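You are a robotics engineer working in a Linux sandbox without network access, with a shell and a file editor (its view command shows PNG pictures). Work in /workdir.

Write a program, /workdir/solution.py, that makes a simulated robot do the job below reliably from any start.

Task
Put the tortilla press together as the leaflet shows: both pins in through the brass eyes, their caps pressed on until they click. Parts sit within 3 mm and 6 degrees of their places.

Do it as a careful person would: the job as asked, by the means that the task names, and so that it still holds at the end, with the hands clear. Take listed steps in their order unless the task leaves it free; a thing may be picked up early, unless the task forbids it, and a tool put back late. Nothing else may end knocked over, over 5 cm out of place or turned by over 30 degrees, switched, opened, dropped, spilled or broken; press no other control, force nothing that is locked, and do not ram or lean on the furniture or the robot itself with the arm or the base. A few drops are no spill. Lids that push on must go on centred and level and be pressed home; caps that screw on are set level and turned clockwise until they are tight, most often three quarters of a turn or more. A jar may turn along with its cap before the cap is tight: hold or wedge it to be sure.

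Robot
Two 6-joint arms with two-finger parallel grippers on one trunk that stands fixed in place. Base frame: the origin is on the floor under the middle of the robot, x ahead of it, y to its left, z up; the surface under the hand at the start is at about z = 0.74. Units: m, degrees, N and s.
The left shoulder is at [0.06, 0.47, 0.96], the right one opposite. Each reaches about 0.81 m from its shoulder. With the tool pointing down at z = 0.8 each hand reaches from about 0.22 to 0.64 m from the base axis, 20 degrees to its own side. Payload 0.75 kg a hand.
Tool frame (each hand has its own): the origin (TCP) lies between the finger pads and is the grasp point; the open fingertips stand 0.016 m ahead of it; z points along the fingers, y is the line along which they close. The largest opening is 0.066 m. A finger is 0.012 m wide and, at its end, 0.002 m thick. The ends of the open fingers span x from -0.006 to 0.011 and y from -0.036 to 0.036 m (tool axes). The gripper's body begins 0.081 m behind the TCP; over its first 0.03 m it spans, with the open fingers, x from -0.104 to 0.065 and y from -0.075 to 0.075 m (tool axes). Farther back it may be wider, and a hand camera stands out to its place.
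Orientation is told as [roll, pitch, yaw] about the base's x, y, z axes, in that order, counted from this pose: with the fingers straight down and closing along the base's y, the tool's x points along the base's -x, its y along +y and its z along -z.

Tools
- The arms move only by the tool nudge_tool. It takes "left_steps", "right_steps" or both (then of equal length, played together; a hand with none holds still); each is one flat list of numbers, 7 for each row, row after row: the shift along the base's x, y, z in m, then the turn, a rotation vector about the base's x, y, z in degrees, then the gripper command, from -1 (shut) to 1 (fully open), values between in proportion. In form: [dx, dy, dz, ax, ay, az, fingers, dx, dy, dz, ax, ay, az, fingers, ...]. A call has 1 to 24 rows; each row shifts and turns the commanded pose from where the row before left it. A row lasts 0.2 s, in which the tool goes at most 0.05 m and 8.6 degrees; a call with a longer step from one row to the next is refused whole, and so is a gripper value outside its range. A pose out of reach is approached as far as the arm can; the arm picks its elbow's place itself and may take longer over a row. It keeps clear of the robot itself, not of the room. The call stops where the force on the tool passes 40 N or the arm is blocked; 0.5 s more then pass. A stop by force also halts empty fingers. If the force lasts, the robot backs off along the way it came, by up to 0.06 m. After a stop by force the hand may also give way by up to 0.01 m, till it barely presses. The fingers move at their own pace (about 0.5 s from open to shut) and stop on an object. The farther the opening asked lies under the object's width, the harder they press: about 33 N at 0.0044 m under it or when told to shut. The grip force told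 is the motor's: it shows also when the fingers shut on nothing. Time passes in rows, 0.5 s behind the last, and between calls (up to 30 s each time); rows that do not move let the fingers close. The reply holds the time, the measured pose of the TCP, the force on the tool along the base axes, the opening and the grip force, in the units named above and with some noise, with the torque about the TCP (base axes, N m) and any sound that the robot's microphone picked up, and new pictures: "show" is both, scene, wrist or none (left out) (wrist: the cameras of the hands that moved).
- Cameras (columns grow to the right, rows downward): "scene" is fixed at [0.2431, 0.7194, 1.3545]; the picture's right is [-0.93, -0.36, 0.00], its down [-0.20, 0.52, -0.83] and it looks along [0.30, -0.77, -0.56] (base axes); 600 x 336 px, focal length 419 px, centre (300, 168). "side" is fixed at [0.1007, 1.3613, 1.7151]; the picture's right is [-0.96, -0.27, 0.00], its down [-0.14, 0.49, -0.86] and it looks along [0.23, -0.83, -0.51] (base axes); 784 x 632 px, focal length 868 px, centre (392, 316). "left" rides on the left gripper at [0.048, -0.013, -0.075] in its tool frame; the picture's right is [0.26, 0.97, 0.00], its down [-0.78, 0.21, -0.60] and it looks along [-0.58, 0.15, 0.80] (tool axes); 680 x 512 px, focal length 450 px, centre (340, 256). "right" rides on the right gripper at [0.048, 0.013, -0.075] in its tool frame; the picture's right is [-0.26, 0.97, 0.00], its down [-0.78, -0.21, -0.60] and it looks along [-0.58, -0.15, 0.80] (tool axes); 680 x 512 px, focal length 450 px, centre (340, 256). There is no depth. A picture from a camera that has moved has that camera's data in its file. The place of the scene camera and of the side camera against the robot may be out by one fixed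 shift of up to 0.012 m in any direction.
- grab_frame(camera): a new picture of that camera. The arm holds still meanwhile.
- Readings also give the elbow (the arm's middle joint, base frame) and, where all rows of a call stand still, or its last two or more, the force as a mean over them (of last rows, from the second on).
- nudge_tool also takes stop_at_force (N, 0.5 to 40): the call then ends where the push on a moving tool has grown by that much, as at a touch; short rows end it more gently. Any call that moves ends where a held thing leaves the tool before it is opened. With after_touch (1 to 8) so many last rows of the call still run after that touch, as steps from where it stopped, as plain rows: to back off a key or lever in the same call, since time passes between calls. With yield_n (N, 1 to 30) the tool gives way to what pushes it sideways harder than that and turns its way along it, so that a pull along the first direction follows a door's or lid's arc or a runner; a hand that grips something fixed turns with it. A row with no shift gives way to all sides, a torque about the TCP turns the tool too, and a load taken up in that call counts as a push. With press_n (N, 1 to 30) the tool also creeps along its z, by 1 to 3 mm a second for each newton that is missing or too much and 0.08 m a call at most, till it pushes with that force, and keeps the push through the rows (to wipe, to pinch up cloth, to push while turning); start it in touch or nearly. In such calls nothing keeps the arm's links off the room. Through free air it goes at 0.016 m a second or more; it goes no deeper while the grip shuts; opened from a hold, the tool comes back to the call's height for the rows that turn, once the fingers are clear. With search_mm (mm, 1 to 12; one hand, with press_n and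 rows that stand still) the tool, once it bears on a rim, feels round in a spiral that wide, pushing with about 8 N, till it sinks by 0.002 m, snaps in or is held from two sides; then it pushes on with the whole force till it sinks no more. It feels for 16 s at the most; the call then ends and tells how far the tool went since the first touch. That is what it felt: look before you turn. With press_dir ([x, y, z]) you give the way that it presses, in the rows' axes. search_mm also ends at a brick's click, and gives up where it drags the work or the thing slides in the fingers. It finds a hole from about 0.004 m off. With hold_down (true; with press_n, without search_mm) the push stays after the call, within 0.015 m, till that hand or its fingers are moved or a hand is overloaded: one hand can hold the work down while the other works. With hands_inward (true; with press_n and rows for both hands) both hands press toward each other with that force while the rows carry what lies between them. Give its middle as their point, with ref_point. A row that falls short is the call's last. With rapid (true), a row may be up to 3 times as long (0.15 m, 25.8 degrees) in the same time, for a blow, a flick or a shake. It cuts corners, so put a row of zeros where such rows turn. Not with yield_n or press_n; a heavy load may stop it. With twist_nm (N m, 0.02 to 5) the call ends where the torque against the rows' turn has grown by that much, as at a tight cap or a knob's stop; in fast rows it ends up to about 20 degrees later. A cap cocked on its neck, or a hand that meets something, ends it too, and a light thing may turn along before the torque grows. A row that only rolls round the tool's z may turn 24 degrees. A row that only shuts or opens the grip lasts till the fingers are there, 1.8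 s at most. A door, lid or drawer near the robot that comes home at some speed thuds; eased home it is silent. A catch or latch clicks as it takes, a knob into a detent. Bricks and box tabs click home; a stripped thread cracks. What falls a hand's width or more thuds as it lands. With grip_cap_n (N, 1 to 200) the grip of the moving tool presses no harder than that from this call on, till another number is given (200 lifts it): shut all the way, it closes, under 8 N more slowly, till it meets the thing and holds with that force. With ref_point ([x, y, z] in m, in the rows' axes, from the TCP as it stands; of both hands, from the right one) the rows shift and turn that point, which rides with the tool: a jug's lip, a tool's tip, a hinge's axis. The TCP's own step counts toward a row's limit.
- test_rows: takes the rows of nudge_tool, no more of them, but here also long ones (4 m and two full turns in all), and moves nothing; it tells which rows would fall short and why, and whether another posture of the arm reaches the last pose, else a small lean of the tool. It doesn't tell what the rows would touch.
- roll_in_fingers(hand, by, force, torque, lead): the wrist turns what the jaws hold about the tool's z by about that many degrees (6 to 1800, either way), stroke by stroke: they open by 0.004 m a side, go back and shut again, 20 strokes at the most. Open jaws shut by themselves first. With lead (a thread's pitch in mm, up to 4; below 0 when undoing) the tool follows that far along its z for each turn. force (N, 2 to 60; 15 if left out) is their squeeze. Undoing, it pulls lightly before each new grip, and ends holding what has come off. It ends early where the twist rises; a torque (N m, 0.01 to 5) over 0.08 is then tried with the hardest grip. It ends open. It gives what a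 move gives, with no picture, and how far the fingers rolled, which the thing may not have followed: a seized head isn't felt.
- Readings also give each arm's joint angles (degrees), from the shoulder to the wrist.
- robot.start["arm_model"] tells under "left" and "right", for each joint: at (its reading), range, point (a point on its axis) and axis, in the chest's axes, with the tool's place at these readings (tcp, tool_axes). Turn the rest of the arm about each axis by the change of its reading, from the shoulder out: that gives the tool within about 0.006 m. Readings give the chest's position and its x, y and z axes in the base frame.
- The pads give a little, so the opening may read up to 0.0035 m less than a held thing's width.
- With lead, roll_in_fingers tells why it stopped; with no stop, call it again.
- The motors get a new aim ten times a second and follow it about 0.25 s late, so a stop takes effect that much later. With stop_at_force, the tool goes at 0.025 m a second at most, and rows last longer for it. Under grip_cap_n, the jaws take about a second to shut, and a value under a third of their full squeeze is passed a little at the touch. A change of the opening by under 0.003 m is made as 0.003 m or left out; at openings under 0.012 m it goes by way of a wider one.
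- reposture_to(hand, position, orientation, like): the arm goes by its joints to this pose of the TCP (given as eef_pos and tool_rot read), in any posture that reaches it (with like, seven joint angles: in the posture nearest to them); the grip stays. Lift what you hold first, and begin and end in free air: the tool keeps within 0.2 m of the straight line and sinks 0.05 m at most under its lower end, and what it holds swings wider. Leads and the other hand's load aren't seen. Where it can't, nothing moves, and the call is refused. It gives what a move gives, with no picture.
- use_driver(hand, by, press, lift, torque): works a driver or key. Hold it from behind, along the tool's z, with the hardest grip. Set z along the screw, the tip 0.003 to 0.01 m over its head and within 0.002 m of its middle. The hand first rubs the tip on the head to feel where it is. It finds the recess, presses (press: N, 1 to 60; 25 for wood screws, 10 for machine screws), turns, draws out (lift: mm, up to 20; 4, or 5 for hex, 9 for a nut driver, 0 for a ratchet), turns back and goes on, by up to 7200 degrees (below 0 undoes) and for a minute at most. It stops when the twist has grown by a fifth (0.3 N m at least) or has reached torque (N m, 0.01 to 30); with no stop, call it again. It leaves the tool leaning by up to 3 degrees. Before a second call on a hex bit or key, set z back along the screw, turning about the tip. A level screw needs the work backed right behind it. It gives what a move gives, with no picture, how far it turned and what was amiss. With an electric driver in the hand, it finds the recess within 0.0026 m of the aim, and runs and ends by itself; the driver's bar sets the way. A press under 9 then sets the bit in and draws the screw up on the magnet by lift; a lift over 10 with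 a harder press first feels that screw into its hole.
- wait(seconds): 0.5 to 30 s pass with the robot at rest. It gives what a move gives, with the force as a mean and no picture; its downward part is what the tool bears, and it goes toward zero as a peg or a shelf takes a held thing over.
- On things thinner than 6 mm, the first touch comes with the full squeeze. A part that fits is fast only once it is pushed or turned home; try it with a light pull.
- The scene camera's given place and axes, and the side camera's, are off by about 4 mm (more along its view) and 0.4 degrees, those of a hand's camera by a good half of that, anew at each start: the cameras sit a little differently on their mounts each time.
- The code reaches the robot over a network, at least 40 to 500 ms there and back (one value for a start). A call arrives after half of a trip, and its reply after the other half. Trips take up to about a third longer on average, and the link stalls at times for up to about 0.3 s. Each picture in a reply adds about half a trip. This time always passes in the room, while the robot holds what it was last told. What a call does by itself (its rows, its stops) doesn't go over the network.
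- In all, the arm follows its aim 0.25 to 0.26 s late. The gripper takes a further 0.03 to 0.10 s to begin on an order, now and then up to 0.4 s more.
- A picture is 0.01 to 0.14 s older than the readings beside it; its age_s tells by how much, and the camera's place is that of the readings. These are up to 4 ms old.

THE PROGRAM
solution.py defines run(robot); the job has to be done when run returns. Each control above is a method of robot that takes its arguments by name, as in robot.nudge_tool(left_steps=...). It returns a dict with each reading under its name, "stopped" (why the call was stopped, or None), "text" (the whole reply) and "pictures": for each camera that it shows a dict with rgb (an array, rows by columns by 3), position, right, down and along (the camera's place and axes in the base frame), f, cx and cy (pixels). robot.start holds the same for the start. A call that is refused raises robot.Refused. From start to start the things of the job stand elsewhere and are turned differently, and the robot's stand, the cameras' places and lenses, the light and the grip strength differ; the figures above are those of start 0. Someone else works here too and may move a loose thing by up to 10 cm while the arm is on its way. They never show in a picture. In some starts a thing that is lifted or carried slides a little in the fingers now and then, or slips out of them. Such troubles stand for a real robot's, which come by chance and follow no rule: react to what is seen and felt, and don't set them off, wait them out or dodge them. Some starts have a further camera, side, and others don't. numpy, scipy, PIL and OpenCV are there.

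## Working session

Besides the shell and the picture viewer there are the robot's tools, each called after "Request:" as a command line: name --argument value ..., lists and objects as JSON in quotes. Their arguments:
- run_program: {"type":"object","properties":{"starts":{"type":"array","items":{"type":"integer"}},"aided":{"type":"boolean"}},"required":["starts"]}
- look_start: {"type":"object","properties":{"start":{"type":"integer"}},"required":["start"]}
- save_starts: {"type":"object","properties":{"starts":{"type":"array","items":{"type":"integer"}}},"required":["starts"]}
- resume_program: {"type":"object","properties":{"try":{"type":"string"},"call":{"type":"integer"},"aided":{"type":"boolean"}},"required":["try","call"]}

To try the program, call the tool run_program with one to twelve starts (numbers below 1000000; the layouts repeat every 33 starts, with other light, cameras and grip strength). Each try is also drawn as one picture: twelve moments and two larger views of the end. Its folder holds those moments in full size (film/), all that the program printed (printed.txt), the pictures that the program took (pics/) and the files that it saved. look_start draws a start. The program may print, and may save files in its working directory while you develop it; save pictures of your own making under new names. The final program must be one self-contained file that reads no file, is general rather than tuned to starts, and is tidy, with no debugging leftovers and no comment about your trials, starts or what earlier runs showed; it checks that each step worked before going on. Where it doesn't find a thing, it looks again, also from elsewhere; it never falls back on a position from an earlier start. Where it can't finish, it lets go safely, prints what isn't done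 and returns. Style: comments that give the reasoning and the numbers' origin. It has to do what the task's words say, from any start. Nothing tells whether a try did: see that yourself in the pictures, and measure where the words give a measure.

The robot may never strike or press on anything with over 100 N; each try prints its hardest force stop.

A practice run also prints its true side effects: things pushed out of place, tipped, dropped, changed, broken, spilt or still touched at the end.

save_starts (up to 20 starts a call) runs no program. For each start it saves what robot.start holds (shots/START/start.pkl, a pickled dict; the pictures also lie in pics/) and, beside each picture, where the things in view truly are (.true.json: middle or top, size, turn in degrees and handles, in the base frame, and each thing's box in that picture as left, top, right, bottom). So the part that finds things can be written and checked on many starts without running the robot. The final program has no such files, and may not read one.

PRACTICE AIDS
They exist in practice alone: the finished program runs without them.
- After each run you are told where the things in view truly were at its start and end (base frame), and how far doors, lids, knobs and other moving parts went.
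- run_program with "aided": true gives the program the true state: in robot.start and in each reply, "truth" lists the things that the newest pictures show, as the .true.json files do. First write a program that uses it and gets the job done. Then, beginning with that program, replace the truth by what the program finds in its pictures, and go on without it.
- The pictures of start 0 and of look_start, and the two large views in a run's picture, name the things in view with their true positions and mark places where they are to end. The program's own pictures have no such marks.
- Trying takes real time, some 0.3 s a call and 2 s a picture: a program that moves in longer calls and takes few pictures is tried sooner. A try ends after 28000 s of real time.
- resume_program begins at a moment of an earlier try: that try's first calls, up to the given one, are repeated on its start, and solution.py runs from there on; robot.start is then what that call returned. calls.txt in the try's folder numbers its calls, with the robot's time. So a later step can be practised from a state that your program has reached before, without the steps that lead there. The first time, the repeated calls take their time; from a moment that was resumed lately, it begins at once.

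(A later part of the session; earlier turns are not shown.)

```bash
cd /workdir && cat src/10_geom.py src/20_models.py
```

```text
"""Puts the tortilla press together in the leaflet's order: top plate, hinge pin, its cap, wear
block, lever, lever pin, its cap.

The arms' readings are degrees off, and the fits have about a millimetre of play. So the edges of
small models of the parts are fitted to the pictures, and one Kalman filter learns from these fits
both where the parts are and how each arm errs. Every placing is aimed with the held part and its
seat in the same picture, and is looked at again afterwards.

Lengths are in mm and angles in degrees; only the calls to the robot use metres. A pose is a 4 x 4
matrix. A twist is a shift followed by a rotation vector.
"""
import collections
import contextlib
import copy
import functools
import itertools

import cv2
import numpy as np
from scipy.spatial.transform import Rotation

# ---------------------------------------------------------------------------------- geometry

RAD = np.pi / 180
X, Y, Z = np.eye(3)


def unit(v):
    v = np.asarray(v, float)
    return v / np.maximum(np.linalg.norm(v, axis=-1, keepdims=True), 1e-12)


def length(v):
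    return np.linalg.norm(v, axis=-1)


def wrap(angle):
    return (angle + 180) % 360 - 180


def angle_between(a, b):
    return np.arccos(np.clip((unit(a) * unit(b)).sum(-1), -1, 1)) / RAD


def grid(*axes):
    """Every combination of the given values, one to a row."""
    return np.stack(np.meshgrid(*axes, indexing="ij"), -1).reshape(-1, len(axes))


def spiral(axis, step, count):
    """Evenly spread offsets across one of the main axes, from the middle outward."""
    turns = np.arange(count)[:, None]
    return step * np.sqrt(turns) * (np.cos(2.4 * turns) * np.roll(axis, 1) + np.sin(2.4 * turns) * np.roll(axis, 2))


def pose(rotation, position=(0, 0, 0)):
    """Like the next five functions, this works on stacks as well."""
    rotation, position = np.asarray(rotation), np.asarray(position)
    T = np.zeros(np.broadcast_shapes(rotation.shape[:-2], position.shape[:-1]) + (4, 4))
    T[..., :3, :3], T[..., :3, 3], T[..., 3, 3] = rotation, position, 1
    return T


def shift(x=0.0, y=0.0, z=0.0):
    return pose(np.eye(3), np.stack(np.broadcast_arrays(x, y, z), -1))


def turn(axis, angle):
    """The pose that turns about the axis 'x', 'y' or 'z'."""
    i, j = {"x": (1, 2), "y": (2, 0), "z": (0, 1)}[axis]
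    angle = np.asarray(angle) * RAD
    T = np.zeros(angle.shape + (4, 4)) + np.eye(4)
    T[..., i, i] = T[..., j, j] = np.cos(angle)
    T[..., j, i], T[..., i, j] = np.sin(angle), -np.sin(angle)
    return T


def inverse(T):
    back = T[..., :3, :3].swapaxes(-1, -2)
    return pose(back, -(back @ T[..., :3, 3:])[..., 0])


def apply(T, points):
    points = np.asarray(points, float)
    return points @ T[..., :3, :3].swapaxes(-1, -2) + (T[..., None, :3, 3] if points.ndim > 1 else T[..., :3, 3])


def yaw_of(T):
    return np.arctan2(T[..., 1, 0], T[..., 0, 0]) / RAD


def twist_pose(twist, about=(0, 0, 0)):
    """The pose that turns by the twist about the given point and then shifts."""
    twist = np.asarray(twist, float)
    R = cv2.Rodrigues(twist[3:] * RAD)[0]
    return pose(R, twist[:3] + about - R @ about)


def twist_of(T):
    return np.r_[T[:3, 3], Rotation.from_matrix(T[:3, :3]).as_rotvec() / RAD]


def difference(A, B):
    """The shift and the turn, in the outer axes, that take pose B to pose A."""
    return np.r_[A[:3, 3] - B[:3, 3], twist_of(A @ inverse(B))[3:]]


def between(A, B, share):
    return twist_pose(difference(B, A) * share, A[:3, 3]) @ A


def aligned(T, own, wanted, about=(0, 0, 0)):
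    """T after the least turn about its point `about` that lays its direction `own` along `wanted`."""
    now = T[:3, :3] @ own
    return twist_pose(np.r_[0, 0, 0, unit(np.cross(now, wanted)) * angle_between(now, wanted)], apply(T, about)) @ T


def adjoint(T):
    """Takes a twist told in the frame T to the same motion told in the outer frame."""
    x, y, z = T[:3, 3] * RAD
    A = np.zeros((6, 6))
    A[:3, :3] = A[3:, 3:] = T[:3, :3]
    A[:3, 3:] = np.array([[0, -z, y], [z, 0, -x], [-y, x, 0]]) @ T[:3, :3]
    return A


WOOD, WALNUT, RED, BRASS, STEEL, GREY, PAPER, HOLE, ROBOT, UNKNOWN = range(10)


class Solid:
    """A convex body of one colour between two parallel rings of corners; a mark is only painted on.

    Each row of `edges` holds a piece's two ends, the normals of the two faces that meet there, the
    radius it is rounded with, whether it only stands for a smooth surface, and the colour.
    """

    def __init__(self, colour, a, b, bevel=0.0, mark=False):
        self.a, self.b = a, b = np.array(a, float), np.array(b, float)
        self.colour, self.bevel, self.mark = colour, bevel, mark
        self.centre = (a + b).mean(0) / 2
        self.radius = length(np.vstack([a, b]) - self.centre).max()
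        sides = unit(np.cross(np.roll(a, -1, 0) - a, b - a))
        sides *= np.sign(((a - self.centre) * sides).sum(1))[:, None]
        axis = unit(np.cross(a[1] - a[0], a[2] - a[0]))
        axis *= np.sign(axis @ (b[0] - a[0]))
        self.normals = np.vstack([sides, -axis, axis])
        self.offsets = np.r_[(sides * a).sum(1), -axis @ a[0], axis @ b[0]]

    def edges(self):
        a, b, sides, axis = self.a, self.b, self.normals[:-2], self.normals[-1]
        rows = []
        for i in range(len(a)):
            lines = [(b[i - 1], b[i], axis if self.mark else sides[i - 1], axis, False)]
            if not self.mark:
                lines += [(a[i - 1], a[i], sides[i - 1], -axis, False),
                          (a[i], b[i], sides[i], sides[i - 1], len(a) > 8)]
            for p, q, n1, n2, smooth in lines:
                ends = np.linspace(p, q, int(length(q - p) / max(10, self.radius / 12)) + 2)
                rows += [[*u, *v, *n1, *n2, self.bevel, smooth, self.colour] for u, v in zip(ends, ends[1:])]
        return np.array(rows)

    def skin(self):
        """Points over the surface, nearer together than the thinnest part is wide."""
        def spaced(p, q):
            return np.linspace(p, q, int(length(q - p).max() / 16) + 2)
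        if len(self.a) > 4:
            ends = [ring[::len(ring) // 8] for ring in (self.a, self.b)]
            return spaced(*ends).reshape(-1, 3)
        rails = spaced(self.a, self.b).swapaxes(0, 1)
        cloud = spaced(spaced(rails[0], rails[1]), spaced(rails[3], rails[2]))
        outer = np.ones(cloud.shape[:3], bool)
        outer[1:-1, 1:-1, 1:-1] = False
        return cloud[outer]


def box(colour, xs, ys, zs, bevel=0.0, top=None):
    """A box from its three spans; `top` gives other x and y spans for its second end."""
    def ring(x, y, z):
        return [(x[0], y[0], z), (x[1], y[0], z), (x[1], y[1], z), (x[0], y[1], z)]
    return Solid(colour, ring(xs, ys, zs[0]), ring(*(top or (xs, ys)), zs[1]), bevel)


def rod(colour, axis, span, radius, at=(0, 0), sides=24, end_radius=None, mark=False):
    """A cylinder or cone along an axis. With eight sides the radius is that of the flats."""
    angles = (np.arange(sides) + 0.5) * 2 * np.pi / sides
    outward = np.c_[np.cos(angles), np.sin(angles)] / np.cos(np.pi / sides) ** (1 if sides == 8 else 0.6)
    rings = [np.insert(at + r * outward, "xyz".index(axis), end, 1)
             for r, end in zip((radius, end_radius or radius), span)]
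    return Solid(colour, *rings, mark=mark)


def hole(axis, level, facing, radius, at=(0, 0)):
    """The mouth of a hole, as a dark disc on a face."""
    return rod(HOLE, axis, (level, level + 0.02 * facing), radius, at, mark=True)


def skin_of(solids):
    return np.vstack([solid.skin for solid in solids if not solid.mark])


def gap(points, bodies, limit=40.0):
    """The least distance, up to the limit, from each set of points to bodies given as (solids, pose)."""
    flat = points.reshape(-1, 3).astype(np.float32)
    squares = (flat * flat).sum(1)
    least = np.full(len(flat), limit, np.float32)
    for solids, T in bodies:
        for solid in solids:
            if not solid.mark:
                centre = apply(T, solid.centre).astype(np.float32)
                near = np.nonzero(squares - flat @ (2 * centre) < (solid.radius + limit) ** 2 - centre @ centre)[0]
                normals = (solid.normals @ T[:3, :3].T).astype(np.float32)
                beyond = normals @ flat[near].T - (solid.offsets + normals @ T[:3, 3]).astype(np.float32)[:, None]
                least[near] = np.minimum(least[near], beyond.max(0))
    return least.reshape(points.shape[:-1]).min(-1, initial=limit)


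def cast(bodies, rays):
    """Distance, colour and normal of what each ray from the origin meets first."""
    distance = np.full(len(rays), np.inf)
    colour = np.full(len(rays), UNKNOWN)
    normal = np.zeros((len(rays), 3))
    for solids, T in bodies:
        eye, local = inverse(T)[:3, 3], rays @ T[:3, :3]
        for solid in solids:
            to = solid.centre - eye
            near = np.nonzero(to @ to - np.maximum(local @ to, 0) ** 2 < solid.radius ** 2)[0]
            if not len(near):
                continue
            slope = solid.normals @ local[near].T + 1e-12
            crossing = (solid.offsets - solid.normals @ eye)[:, None] / slope
            entries = np.where(slope < 0, crossing, -np.inf)
            entry = entries.max(0)
            hit = (entry > 0) & (entry < np.where(slope > 0, crossing, np.inf).min(0)) & (entry < distance[near])
            distance[near[hit]], colour[near[hit]] = entry[hit], solid.colour
            normal[near[hit]] = solid.normals[entries[:, hit].argmax(0)] @ T[:3, :3].T
    return distance, colour, normal


# ------------------------------------------------------------------------------------ models
# The sizes are the kit's and the robot's own, measured on close pictures.

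TABLE, BOARD = 740.0, 752.0
HINGE = shift(0, 104, 52)             # the two bores in the base's frame; the brass eyes are at +x
FULCRUM = shift(0, -100, 93.2)
PLATE_SEAT = HINGE @ shift(z=-28)
SOCKET = shift(0, -53.5, 40)          # the peg hole in the top plate's frame
CHEEK = 31.0                          # a fork's outer faces, from its middle
TIP = -84.0                           # a pin's tip, from the middle of its head


def fork(bore, half, wall, wall_top):
    y, z = at = bore[1:3, 3]
    return [box(WALNUT, (13, CHEEK), (y - half, y + half), (24, z + half), 1),
            box(WALNUT, (-CHEEK, -13), (y - half, y + half), (24, z + half), 1),
            box(WALNUT, (-CHEEK, CHEEK), wall, (24, wall_top), 1),
            rod(BRASS, "x", (CHEEK, CHEEK + 0.3), 11.6, at, mark=True), hole("x", CHEEK + 0.3, 1, 4.8, at),
            hole("x", 13, -1, 4.6, at), hole("x", -13, 1, 4.6, at), hole("x", -CHEEK, -1, 4.6, at)]


MODELS = {
    # The board carries a ring for the block and a rest for each pin.
    "board": [box(GREY, (-340, 340), (-165, 165), (0, 12), 2), rod(GREY, "z", (12, 24), 12, (230, 115)),
              box(GREY, (233, 241), (18, 42), (12, 18)), box(GREY, (233, 241), (-57, -33), (12, 18))],
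    "leaflet": [box(PAPER, (-211, 211), (-95.5, -94), (0, 268), top=((-211, 211), (51.5, 53)))],
    "base": [box(WOOD, (-90, 90), (-125, 125), (2, 24), 2), *fork(HINGE, 12, (116.3, 124.5), 60),
             *fork(FULCRUM, 13, (-122, -113.5), 101.4), box(WALNUT, (-13, 13), (-113, -87), (24, 80.2), 1)],
    # The top plate's origin lies under its bore, the lever's in its bore.
    "plate": [box(WOOD, (-85, 85), (-188, -19), (0, 16), 2), box(WALNUT, (-12, 12), (-178, 0), (16, 40), 1.2),
              rod(WALNUT, "x", (-12, 12), 11.8, (0, 28)), hole("x", 12, 1, 4.5, (0, 28)),
              hole("x", -12, -1, 4.5, (0, 28)), hole("z", 40, 1, 5.2, SOCKET[:2, 3])],
    "lever": [box(WALNUT, (-12, 12), (7.5, 250), (-13, 13), 3.2), rod(WALNUT, "x", (-12, 12), 12.9),
              hole("x", 12, 1, 4.7), hole("x", -12, -1, 4.7)],
    "block": [box(BRASS, (-12, 12), (-20, 20), (0, 16), 1.6), rod(BRASS, "z", (-11.5, 0), 4.8)],
    "pin": [rod(RED, "x", (-10, 8), 10, sides=8), rod(RED, "x", (8, 10), 10, sides=8, end_radius=8.3),
            rod(STEEL, "x", (-10, TIP + 2.5), 4), rod(STEEL, "x", (TIP + 2.5, TIP), 4, end_radius=2.5)],
    "cap": [rod(RED, "x", (-8, 10), 10, sides=8), rod(RED, "x", (-8, -10), 10, sides=8, end_radius=8),
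            hole("x", 10, 1, 4.2)],
}

# The ways a thing can lie on a level surface, the commonest first.
RESTS = {
    "board": [shift()], "leaflet": [shift()], "base": [shift()], "plate": [shift()],
    "lever": [shift(z=13), shift(z=12) @ turn("y", 90)],
    "block": [shift(z=12), shift(z=12) @ turn("y", 90), shift(z=20) @ turn("x", 90),
              shift(z=12.4) @ turn("x", 38), shift(z=16) @ turn("x", 180)],
    "pin": [shift(z=10), shift(z=10.9) @ turn("y", -4.8)],
    "cap": [shift(z=10), shift(z=10) @ turn("y", 90), shift(z=10) @ turn("y", -90)],
}



def propped(kind, T):
    return shift(z=-apply(T, skin_of(MODELS[kind]))[:, 2].min()) @ T


# After a fall, a long thing may also lean on something.
LEANING = {"plate": [turn(axis, angle) for angle in (15, -15, 32, -32) for axis in "xy"],
           "lever": [turn("x", angle) for angle in (14, 30)],
           "pin": [turn("y", angle) for angle in (20, -25, 45, -50)]}
POSTURES = {kind: rests + [propped(kind, T) for T in LEANING.get(kind, ())] for kind, rests in RESTS.items()}

# Turned end for end, or rolled on its side, a thing may have nearly the same outline; only its holes
# tell. The turns are so numbered that doing two of them gives their numbers' exclusive or.
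LOOKALIKES = {"cap": turn("z", [0, 180]),
              "lever": shift(y=[0, 237.1, 0, 237.1]) @ turn("z", [0, 180, 0, 180]) @ turn("y", [0, 0, 90, 90])}

# Where a thing is gripped: the point, the line along which the fingers close, the width there, and
# how far beyond the point there is room for the fingers. Long things are taken near their centre of mass.
GRIPS = {
    "base": [(shift(x, y, z), width, 12) for x in (-21, 21) for y, z, width in ((-104.5, 85, 35), (108.2, 52, 32.5))],
    "plate": [(shift(0, -99, 28) @ turn("z", 90), 24, 12)],
    "lever": [*((shift(y=y) @ turn("z", 90), 24, 13) for y in (118, 88, 148)),
              (shift(y=108) @ turn("y", 90) @ turn("z", 90), 26, 3)],
    "block": [(shift(z=8) @ turn("z", 90), 24, 8), (shift(z=8), 40, 8),
              *((shift(0, y, 8) @ turn("x", 90), 16, 8) for y in (-13.5, 13.5))],
    "pin": [(turn("x", roll) @ turn("z", 180), 20, 10) for roll in range(0, 180, 45)],
    "cap": [(turn("x", roll), 20, 10) for roll in range(0, 180, 45)],
}

OPEN = 66.0
PINCH = np.array([4.5, 0, 10])        # the middle of what the fingertips hold, in the tool's frame

# The hand behind the fingers, with 5 mm to spare.
PALM = [box(ROBOT, (-27, 27), (-80, 80), (-107, -76)), rod(ROBOT, "z", (-220, -107), 38, sides=8),
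        box(ROBOT, (-109, -50), (-27, 27), (-145, -83)), box(ROBOT, (-50, -22), (-23, 23), (-140, -105)),
        box(ROBOT, (27, 70), (-31, 31), (-107, -67))]


@functools.lru_cache(maxsize=None)
def fingers(width):
    """Two tapering fingers, which pinch at their tips, and the knuckles behind them."""
    def span(side, inner, outer):
        return side * (width / 2 + inner), side * (width / 2 + outer)
    return ([box(ROBOT, (-0.45, 9.5), span(side, 0.1, 2), (16.1, -45), top=((-22, 22), span(side, 6, 28.1)))
             for side in (-1, 1)] +
            [box(ROBOT, (-23, 27), span(side, 5, 30), (-81, -45)) for side in (-1, 1)])
```

```bash
cd /workdir && cat src/80_job.py src/85_job.py
```

```text
# ------------------------------------------------------------------------ looking and handling

EMPTY = 5.0                             # fingers closer than this hold nothing


class Worker(Rig):
    """Finds things, picks them up and sets them down."""

    def __init__(self, robot):
        super().__init__(robot)
        self.fixed = [Camera(self.world, name, None, camera_pose(data), spread_of(8, 0.4))
                      for name, data in robot.start["pictures"].items() if name in ("scene", "side")]
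        self.earlier = Camera(self.world, "earlier", None, shift(), np.zeros(6))

    def picture(self, camera):
        return Picture(camera, self.robot.grab_frame(camera=camera.name)["pictures"][camera.name])

    def keep(self, picture):
        """Ties a hand's picture to where it was taken, so that it stays of use when the hand moves on."""
        self.earlier.restart(picture.camera, shift(), np.zeros(6))
        self.earlier.attach(None)
        self.earlier.grey, picture.camera = picture.camera.grey, self.earlier

    def look(self, arms, *things):
        pictures = [self.picture(arm.camera) for arm in arms]
        self.world.observe(pictures, [self.world.base, self.world.plate, *things], things)
        return pictures

    def park(self, *arms):
        for arm in arms:
            if travel(arm.joints, PARKED) > 60:
                self.go(arm, [PARKED])

    def watch(self, arms, points, distances, facing=Z, subject=None):
        """Takes the one of the arms that gets the better view to where it sees the points."""
        views = {arm: viewpoints(arm, points, distances, facing, subject) for arm in arms}
        arm = min(arms, key=lambda arm: views[arm][1])
        arm.opening = OPEN
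        self.go(arm, views[arm][0])
        return arm

    def take_stock(self, pictures):
        """Checks on everything that the pictures should show, and looks in them for what is missing."""
        world = self.world
        for picture in pictures:
            picture.camera.balance(picture)
        things = [thing for thing in world.things if not thing.small or pictures[0].camera not in self.fixed]
        world.observe(pictures, things, [thing for thing in things if thing.loose])
        for thing in things:
            if thing.loose and thing.missed:
                world.lose(thing)
        for thing in things:
            # A pin's head looks just like a cap, so the pins have to be known first.
            needed = [] if thing in world.things[:3] else world.pins if thing.kind == "cap" else [world.board]
            if not thing.known and all(other.known for other in needed):
                world.find(thing, pictures)

    def survey(self):
        """Looks over the work from afar, which also calibrates both arms, and then piece by piece if need be."""
        world = self.world
        self.park(*self.arms)
        self.take_stock([self.picture(camera) for camera in self.fixed])
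        wide = [(side * x, 20, (125, 170), (380, 520)) for side in (1, -1) for x in (50, 215)]
        close = [(side * x, y, (80, 90), (230, 330)) for side in (1, -1) for x in (70, 210, 350) for y in (-110, 110)]
        for number, (x, y, half, distances) in enumerate(wide + close):
            if number >= len(wide) and not world.missing():
                return
            arm = self.arms[x > 0]
            middle = world.board.pose if world.board.known else shift(480, 0, TABLE) @ turn("z", -90)
            self.park(arm.other)
            self.watch([arm], apply(middle @ shift(x, y), grid(*np.outer(half, np.linspace(-1, 1, 5)), [20])), distances)
            picture = self.picture(arm.camera)
            arm.see_fingers(picture)
            self.take_stock([picture])

    def view(self, thing, facing):
        """Takes a close picture of a thing with whichever hand is better placed for it."""
        points = apply(thing.pose, thing.skin[::len(thing.skin) // 15])
        near = 130 + 0.6 * np.ptp(thing.skin, axis=0).max()
        arm = self.watch([arm for arm in self.arms if not arm.held], points, (near, near + 90), facing, thing)
        return self.picture(arm.camera)

    def inspect(self, thing):
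        """Looks at a thing from close by. A loose one is found afresh, as its two ends can now be told apart."""
        world, middle = self.world, apply(thing.pose, thing.middle)
        across = 0.8 * (thing.kind in LOOKALIKES) * unit(thing.pose[:3, 0] * (1, 1, 0))
        pictures, facing = [], [Z + across, Z - across]
        for second in (False, True):
            pictures.append(self.view(thing, facing))
            world.observe(pictures[-1:], world.things[:3] + [thing] * bool(thing.parent), [thing])
            # From one side alone, the block's ways of lying look alike, and a fallen thing's height is unsure.
            telling = second or not (thing.fallen or thing is world.block)
            if thing.seen or (telling and world.find(thing, pictures, nearby=True) and (second or not thing.ambiguous)):
                return
            sides = apply(turn("z", range(0, 360, 30)), (1.3, 0, 1))
            other = angle_between(sides, pictures[0].camera.pose[:3, 3] - middle) > 50
            facing = sides[other & (abs(sides @ across) >= length(across))]
            if not second:
                self.keep(pictures[0])
        world.lose(thing)
        raise Trouble(f"the {thing.kind} is not where it was")

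    def seize(self, arm, thing, grasp, width, tolerance=1.2):
        """Shuts the hand on a thing, aiming by the hand's own camera on the way."""
        opening = opening_for(arm, thing.pose @ grasp, width, obstacles(arm, other_arm=False)) or width + 8
        arm.opening = min(opening, OPEN)
        self.go(arm, [arm.joints_for(backed_off(thing.pose @ grasp, 60))])
        for distance in (24, 0):
            self.look([arm], thing)
            if not thing.seen or length(difference(thing.pose @ grasp, arm.tool.pose)[3:]) > 25:
                raise Trouble(f"the {thing.kind} has moved")
            self.settle(arm, backed_off(thing.pose @ grasp, distance), tolerance)
        self.grip(arm, 0)
        # The pads give, so the opening reads up to 3.5 mm under the width; on a slant it reads more.
        if not width - 5 < arm.width < width + 6:
            raise Trouble(f"the {thing.kind} is not in the fingers")

    def pick(self, move):
        arm, thing = move.arm, move.thing
        self.park(arm.other)
        self.seize(arm, thing, move.grasp @ move.skew, move.width)
        self.hold(arm, thing, move.grasp)
        self.slide(arm, [shift(z=50) @ arm.tool.pose, shift(z=20) @ backed_off(arm.tool.pose, 35)])
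        self.check_hold(arm)

    def hold(self, arm, thing, grasp):
        """From now on the thing goes with the hand, whose pads have centred and squared it."""
        arm.held = thing
        thing.attach(arm.tool)
        thing.local = aligned(thing.local, grasp[:3, 1], Y, apply(grasp, PINCH))
        thing.loosen((1, 3, 1, 3, 2, 3), grasp @ shift(*PINCH))
        A = adjoint(inverse(grasp @ shift(*PINCH)))
        information = A.T @ np.diag(np.array([99, 0.5, 99, 1.5, 99, 1.5]) ** -2.0) @ A
        self.world.measure(thing, arm.tool, information, information @ twist_of(inverse(grasp @ thing.local)))

    def sees_load(self, arm, *watchers):
        """Looks how the held thing lies in the fingers now."""
        thing = arm.held
        if arm.width < EMPTY:
            raise Trouble(f"the {thing.kind} has slipped out of the fingers")
        thing.jolt(0.12)
        pictures = self.look([arm, *watchers], thing)
        if not thing.seen:
            self.world.find_in_hand(thing, pictures[0])
        return thing.seen

    def check_hold(self, arm, *watchers):
        """What hangs by the very fingertips has to be set down and taken again."""
        thing = arm.held
        if not self.sees_load(arm, *watchers) or gap(PINCH[None], [(thing.solids, thing.local)]) > -1:
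            raise Trouble(f"the {thing.kind} has slipped in the fingers")

    def let_go(self, arm, host=None):
        thing = arm.held
        self.relax(arm)
        if thing:
            thing.attach(host)
            thing.loosen(spread_of(1, 1.5), shift(*thing.middle))
            thing.fallen = False
        arm.held = None
        width = round(arm.width)
        self.grip(arm, opening_for(arm, arm.tool.pose, width, obstacles(arm, [thing], other_arm=False)) or width + 12)
        tool = arm.tool.pose
        self.slide(arm, [backed_off(tool, 60), shift(z=45) @ tool, backed_off(tool, 20), tool])

    def put_down(self, arm, place):
        thing = arm.held
        self.go(arm, [arm.joints_for(shift(z=40) @ place @ inverse(thing.local))])
        height = 6 if self.sees_load(arm) else 40
        above = shift(z=height) @ place @ inverse(thing.local)
        self.settle(arm, above, 2)
        self.creep(arm, above, -Z, height + 8, 1)
        self.let_go(arm)

    def fetch(self, thing, seat):
        """Gets a thing into a hand that can bring it to its seat, by way of resting places if need be."""
        for _ in range(4):
            self.inspect(thing)
            move = Transfer(self.world, thing, seat)
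            self.pick(move)
            if move.place is None:
                return move.arm
            self.put_down(move.arm, move.place)
        raise Trouble(f"the {thing.kind} cannot be got into the right grip")

    def free_grasp(self, thing, T):
        """The free hand that can most easily grip a thing at pose T, with the grasp and the width held."""
        tools, widths, fitting = grasps(thing.kind)
        costs = fitting + (T @ tools)[:, 2, 1] ** 2
        options = [(*easiest(arm, T @ tools, widths, costs, obstacles(arm, other_arm=False)), arm)
                   for arm in self.arms if not arm.held]
        best, _, arm = min(options, key=lambda option: option[1])
        if best is None:
            raise Trouble(f"no hand can get at the {thing.kind}")
        return arm, tools[best], widths[best]

    def retake(self, thing):
        """Takes hold of a pin or cap that is already on its way into its seat."""
        arm, grasp, width = self.free_grasp(thing, thing.pose)
        self.seize(arm, thing, grasp, width)
        self.hold(arm, thing, grasp)
        return arm


# ----------------------------------------------------------------------------------- the job

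ATTEMPTS = 8                            # for each part
ENTERED = 3.5                           # a part this far in its seat is past the chamfers


class Job(Worker):
    def __init__(self, robot):
        super().__init__(robot)
        self.seats = seats_of(self.world)

    def position_base(self):
        """Slides the base to where both hands can work on it, having first cleared its way."""
        world, base = self.world, self.world.base
        goal, early, in_way = working_place(world)
        if awkwardness(base.pose) < awkwardness(goal) + (3 if self.seats[0].part else 1.5):
            return
        world.reserved = [(base.solids[:1], T) for T in slid(base.pose, goal, np.linspace(0, 1, 7), early)]
        for thing in reversed(in_way):
            self.inspect(thing)
            move = Transfer(world, thing, next(seat for seat in self.seats if thing in seat.things), goal)
            self.pick(move)
            self.put_down(move.arm, move.place)
        world.reserved = []
        for _ in range(5):
            arm, grasp, width, poses = drag_grip(world, goal, early)
            self.park(arm.other)
            self.seize(arm, base, grasp, width)
            self.drag(arm, poses)
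            self.let_go(arm)
            self.inspect(base)
            if awkwardness(base.pose) < awkwardness(goal) + 0.8:
                break

    def drag(self, arm, poses):
        base = self.world.base
        grasp, rest = inverse(base.pose) @ arm.tool.pose, arm.force
        for T in [*poses[1:], poses[-1], poses[-1]]:
            self.slide(arm, T @ grasp, 5, 0.8 * (rest - arm.force) * (1, 1, 0))
        base.restart(None, slid(base.pose, arm.tool.pose @ inverse(grasp), 1.0), (3, 3, 0.5, 0.5, 0.5, 3))

    def present(self, arm, seat, poses):
        """Brings the held part to just before its seat, and returns the one of the poses that it chose for it."""
        thing = arm.held
        # The plate clears the tall fork by only 3 mm, so it waits a little way off, over the low one.
        aside = np.array([0, 12, 14]) * (thing is self.world.plate)
        tools = seat.host.pose @ poses @ inverse(thing.local)
        offsets = np.outer((0, seat.mouth / 2, seat.mouth + 20), seat.out) + np.outer((0, 0, 1), aside)
        q = arm.joints_for(shift(*seat.host.pose[:3, :3] @ offsets.T)[:, None] @ tools)
        costs = strain(q).sum(0) + tools[:, 2, 1] ** 2
        bodies = obstacles(arm, other_arm=False)
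        for i in np.argsort(costs)[:np.isfinite(costs).sum()]:
            if clearance(arm, q[:, i], bodies, load=False).min() > -1.5:
                self.go(arm, [q[-1, i]])
                return poses[i]
        raise Trouble(f"the {thing.kind} lies badly in the fingers")

    def aim(self, arm, seat, wanted, watchers):
        """Lines the held part up 3 mm before the mouth, and returns the tool's pose for that."""
        thing = arm.held
        for _ in range(6):
            self.check_hold(arm, *watchers)
            if not (seat.host.seen or self.world.base.seen):
                raise Trouble("the press has moved")
            before = seat.tool_pose(thing, wanted, seat.mouth + 3)
            lead = apply(thing.local, seat.lead)
            miss = apply(before, lead) - apply(arm.tool.pose, lead)
            across = miss - seat.outward * (miss @ seat.outward)
            if length(difference(before, arm.tool.pose)[3:]) > 12:
                self.present(arm, seat, wanted[None])       # it has swung in the fingers, so the hand needs a new way
            elif length(across) > 7:
                self.slide(arm, shift(*across) @ arm.tool.pose, 6)      # coming in on a slant, it could catch
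            else:
                self.settle(arm, before, 0.5, lead, seat.outward)
            if length(miss) < 2.5:
                break
        return before

    def enter(self, arm, seat, wanted, watchers, offsets):
        """Tries the held part in the mouth; where it does not go in, tries again a little aside."""
        thing = arm.held
        for offset in offsets:
            before = self.aim(arm, seat, shift(*offset) @ wanted, watchers)
            self.creep(arm, before, -seat.outward, 10, 2.4)
            self.check_hold(arm, *watchers)
            if seat.depth(thing) > ENTERED:
                return
            self.slide(arm, before, 3, NO_PUSH)
        raise Trouble(f"the {thing.kind} does not go in")

    def confirm(self, seat, thing, arms):
        """Counts a part as fitted once a picture shows it in its seat, with the hands off."""
        self.look(arms, thing)
        if not (thing.seen and seat.holds(thing)):
            self.inspect(thing)
        if not seat.holds(thing):
            raise Trouble(f"the {seat.name} is not home")
        seat.part = thing

    def oversee(self, arm, points, lean):
        """Has the free hand watch these points from its own side, if it can get a view of them."""
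        try:
            return [self.watch([arm.other], points, (140, 280), Z - lean * arm.other.side * Y, arm.held)]
        except Trouble:
            return []

    def fit_bar(self, seat, thing):
        arm = self.fetch(thing, seat)
        bore = apply(seat.poses[0], seat.lead)
        wanted = self.present(arm, seat, seat.poses)
        watchers = self.oversee(arm, apply(seat.host.pose, bore + grid((-31, -13, 13, 31), (-10, 10), (14, 30))), 0.2)
        self.enter(arm, seat, wanted, watchers, np.outer((0, 0, 0.7, -0.7, 1.4, -1.4), X) - 1.2 * seat.wall)
        self.creep(arm, arm.tool.pose, -Z, 30, 2.4)
        self.check_hold(arm, *watchers)
        # With its round end against the fork's back wall, its bore is in line with the eye.
        self.creep(arm, arm.tool.pose, seat.host.pose[:3, :3] @ seat.wall, 5, 1)
        self.let_go(arm, seat.host)
        self.confirm(seat, thing, [arm, *watchers])

    def fit_block(self, seat, thing):
        arm = self.fetch(thing, seat)
        wanted = self.present(arm, seat, seat.poses)
        watchers = self.oversee(arm, apply(seat.host.pose @ wanted, grid((-6, 6), (-6, 6), (2, 8))), 2)
        self.enter(arm, seat, wanted, watchers, spiral(Z, 0.3, 8))
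        self.creep(arm, arm.tool.pose, -Z, 14, 5)
        self.let_go(arm, seat.host)
        self.confirm(seat, thing, [arm, *watchers])

    def fit_pin(self, seat, thing):
        if seat.depth(thing) > ENTERED:
            arm = self.retake(thing)
        else:
            arm = self.fetch(thing, seat)
            self.enter(arm, seat, self.present(arm, seat, seat.poses), [], spiral(X, 1.0, 6))
        # The press slides away under about 4 N, so only pictures tell whether the pin really goes in.
        before, left = np.inf, seat.mouth - seat.depth(thing, 10)
        while 1.5 < left < before - 1:
            self.creep(arm, seat.tool_pose(thing, seat.nearest(thing.pose), left), -seat.outward, min(left + 1, 24), 2.4, 4)
            self.check_hold(arm)
            before, left = left, seat.mouth - seat.depth(thing, 10)
        if left > 12:
            self.previous(seat).part = None
            raise Trouble("the pin sticks, so the part that it is to hold has to be set again")
        self.let_go(arm, seat.host)
        self.confirm(seat, thing, [arm])

    def fit_cap(self, seat, thing):
        entered = seat.depth(thing) > ENTERED
        arm = self.retake(thing) if entered else self.fetch(thing, seat)
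        # The pin slides freely and the press is light, so the other hand holds the pin's head against the push.
        brace = self.retake(self.previous(seat).part)
        self.creep(brace, brace.tool.pose, seat.outward, 3, 0)
        if not entered:
            self.enter(arm, seat, self.present(arm, seat, seat.poses), [], spiral(X, 0.8, 6))
        if not self.squeeze(arm, brace, -seat.outward):
            # If it has clicked at some other time, it withstands a light pull.
            self.creep(arm, arm.tool.pose, seat.outward, 12, 4, 4)
            self.check_hold(arm)
            if not seat.holds(thing):
                raise Trouble("the cap has not clicked")
        seat.part = thing
        self.let_go(arm, seat.host)
        self.let_go(brace, seat.host)

    def previous(self, seat):
        return self.seats[self.seats.index(seat) - 1]

    def fill(self, seat):
        rivals = [other for other in self.seats if other is not seat and other.things is seat.things]
        free = [thing for thing in seat.things
                if thing.placed and not any(thing is other.part or other.depth(thing, 12) > 0 for other in rivals)]
        if not free:
            raise Trouble(f"the {seat.name} is not to be seen")
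        thing = min(free, key=lambda thing: length(seat.misfit(thing)[0]))
        if thing.parent:
            self.inspect(thing)
        {"pin": self.fit_pin, "cap": self.fit_cap, "block": self.fit_block}.get(thing.kind, self.fit_bar)(seat, thing)

    def review(self):
        """Looks at the finished press from both sides, and closely at any part that neither view bears out."""
        base, doubtful = self.world.base, self.seats
        parts = [seat.part for seat in self.seats if seat.part]
        for side in (1, -1):
            self.park(*self.arms)
            self.world.observe([self.view(base, Z + side * base.pose[:3, 0])], [base, *parts], parts)
            doubtful = [seat for seat in doubtful if seat.part and not (seat.part.seen and seat.holds(seat.part))]
        for seat in doubtful:
            thing, seat.part = seat.part, None
            self.confirm(seat, thing, [])

    def straighten(self, seat):
        """Centres a bar that has swung aside on its pin, by shutting the fingers over the press's middle line."""
        thing = seat.part
        wanted = seat.host.pose @ seat.nearest(thing.pose)
        self.park(*self.arms)
        arm, grasp, width = self.free_grasp(thing, wanted)
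        self.seize(arm, thing, inverse(thing.pose) @ wanted @ grasp, width, 0.5)
        thing.local = seat.nearest(thing.pose)
        thing.loosen((1, 0.3, 0.3, 0.2, 0.5, 1.5))
        self.let_go(arm)

    def free_hand(self, arm):
        """After trouble: leaves a part in its seat if it is home or fast, and otherwise sets it down."""
        thing = arm.held
        seat = next((seat for seat in self.seats if thing in seat.things and seat.depth(thing, 12) > -10), None)
        if seat and thing is not seat.part and arm.width >= EMPTY:
            with contextlib.suppress(Trouble):          # at full stretch the arm has to leave by a curve
                self.creep(arm, arm.tool.pose, seat.outward, seat.depth(thing, 12) + 15, 4, 5)
                self.sees_load(arm)
        if seat and (thing is seat.part or seat.depth(thing, 6) > ENTERED):
            self.let_go(arm, seat.host)
        elif thing and arm.width >= EMPTY:
            self.put_down(arm, spare_place(arm))
        elif arm.opening == 0:
            if thing:
                self.world.lose(thing)
            arm.held = None
            self.let_go(arm)

    def free_hands(self):
        # A hand that steadies a fitted pin lets go last.
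        for arm in sorted(self.arms, key=lambda arm: any(arm.held is seat.part for seat in self.seats)):
            self.free_hand(arm)

    def assemble(self):
        """Carries on from the last part that is fitted."""
        self.free_hands()
        self.survey()
        if not (self.world.base.known and self.world.board.known):
            raise Trouble("the base and its board are not to be seen")
        for seat in reversed(list(itertools.takewhile(lambda seat: not seat.part, reversed(self.seats)))):
            self.position_base()
            self.fill(seat)
        for _ in range(4):
            self.review()
            swung = [seat for seat in self.seats if seat.part and not seat.part.small and seat.swing() > 1.7]
            if not swung:
                return
            self.straighten(swung[0])
        print(f"The {swung[0].name} may sit a little aside.")

    def give_up(self, arm):
        """Lowers whatever is still held onto what is under it, and takes the hand away."""
        if arm.held:
            self.creep(arm, arm.tool.pose, -Z, 150, 1, 5)
            self.let_go(arm)
        self.park(arm)

    def finish(self):
        """Ends with both hands open and clear, whatever has happened."""
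        for step in (self.free_hands, *(functools.partial(self.give_up, arm) for arm in self.arms)):
            try:
                step()
            except (Trouble, self.robot.Refused) as trouble:
                print(f"Could not clear the hands: {trouble}.")
        missing = [seat.name for seat in self.seats if not seat.part]
        print("Not done: " + ", ".join(missing) + "." if missing else "The press is assembled.")


def run(robot):
    job, troubles = Job(robot), collections.Counter()
    while ATTEMPTS not in troubles.values():
        try:
            job.assemble()
            break
        except (Trouble, robot.Refused) as trouble:
            print(f"Trouble: {trouble}.")
            troubles[sum(seat.part is None for seat in job.seats)] += 1
    job.finish()
```

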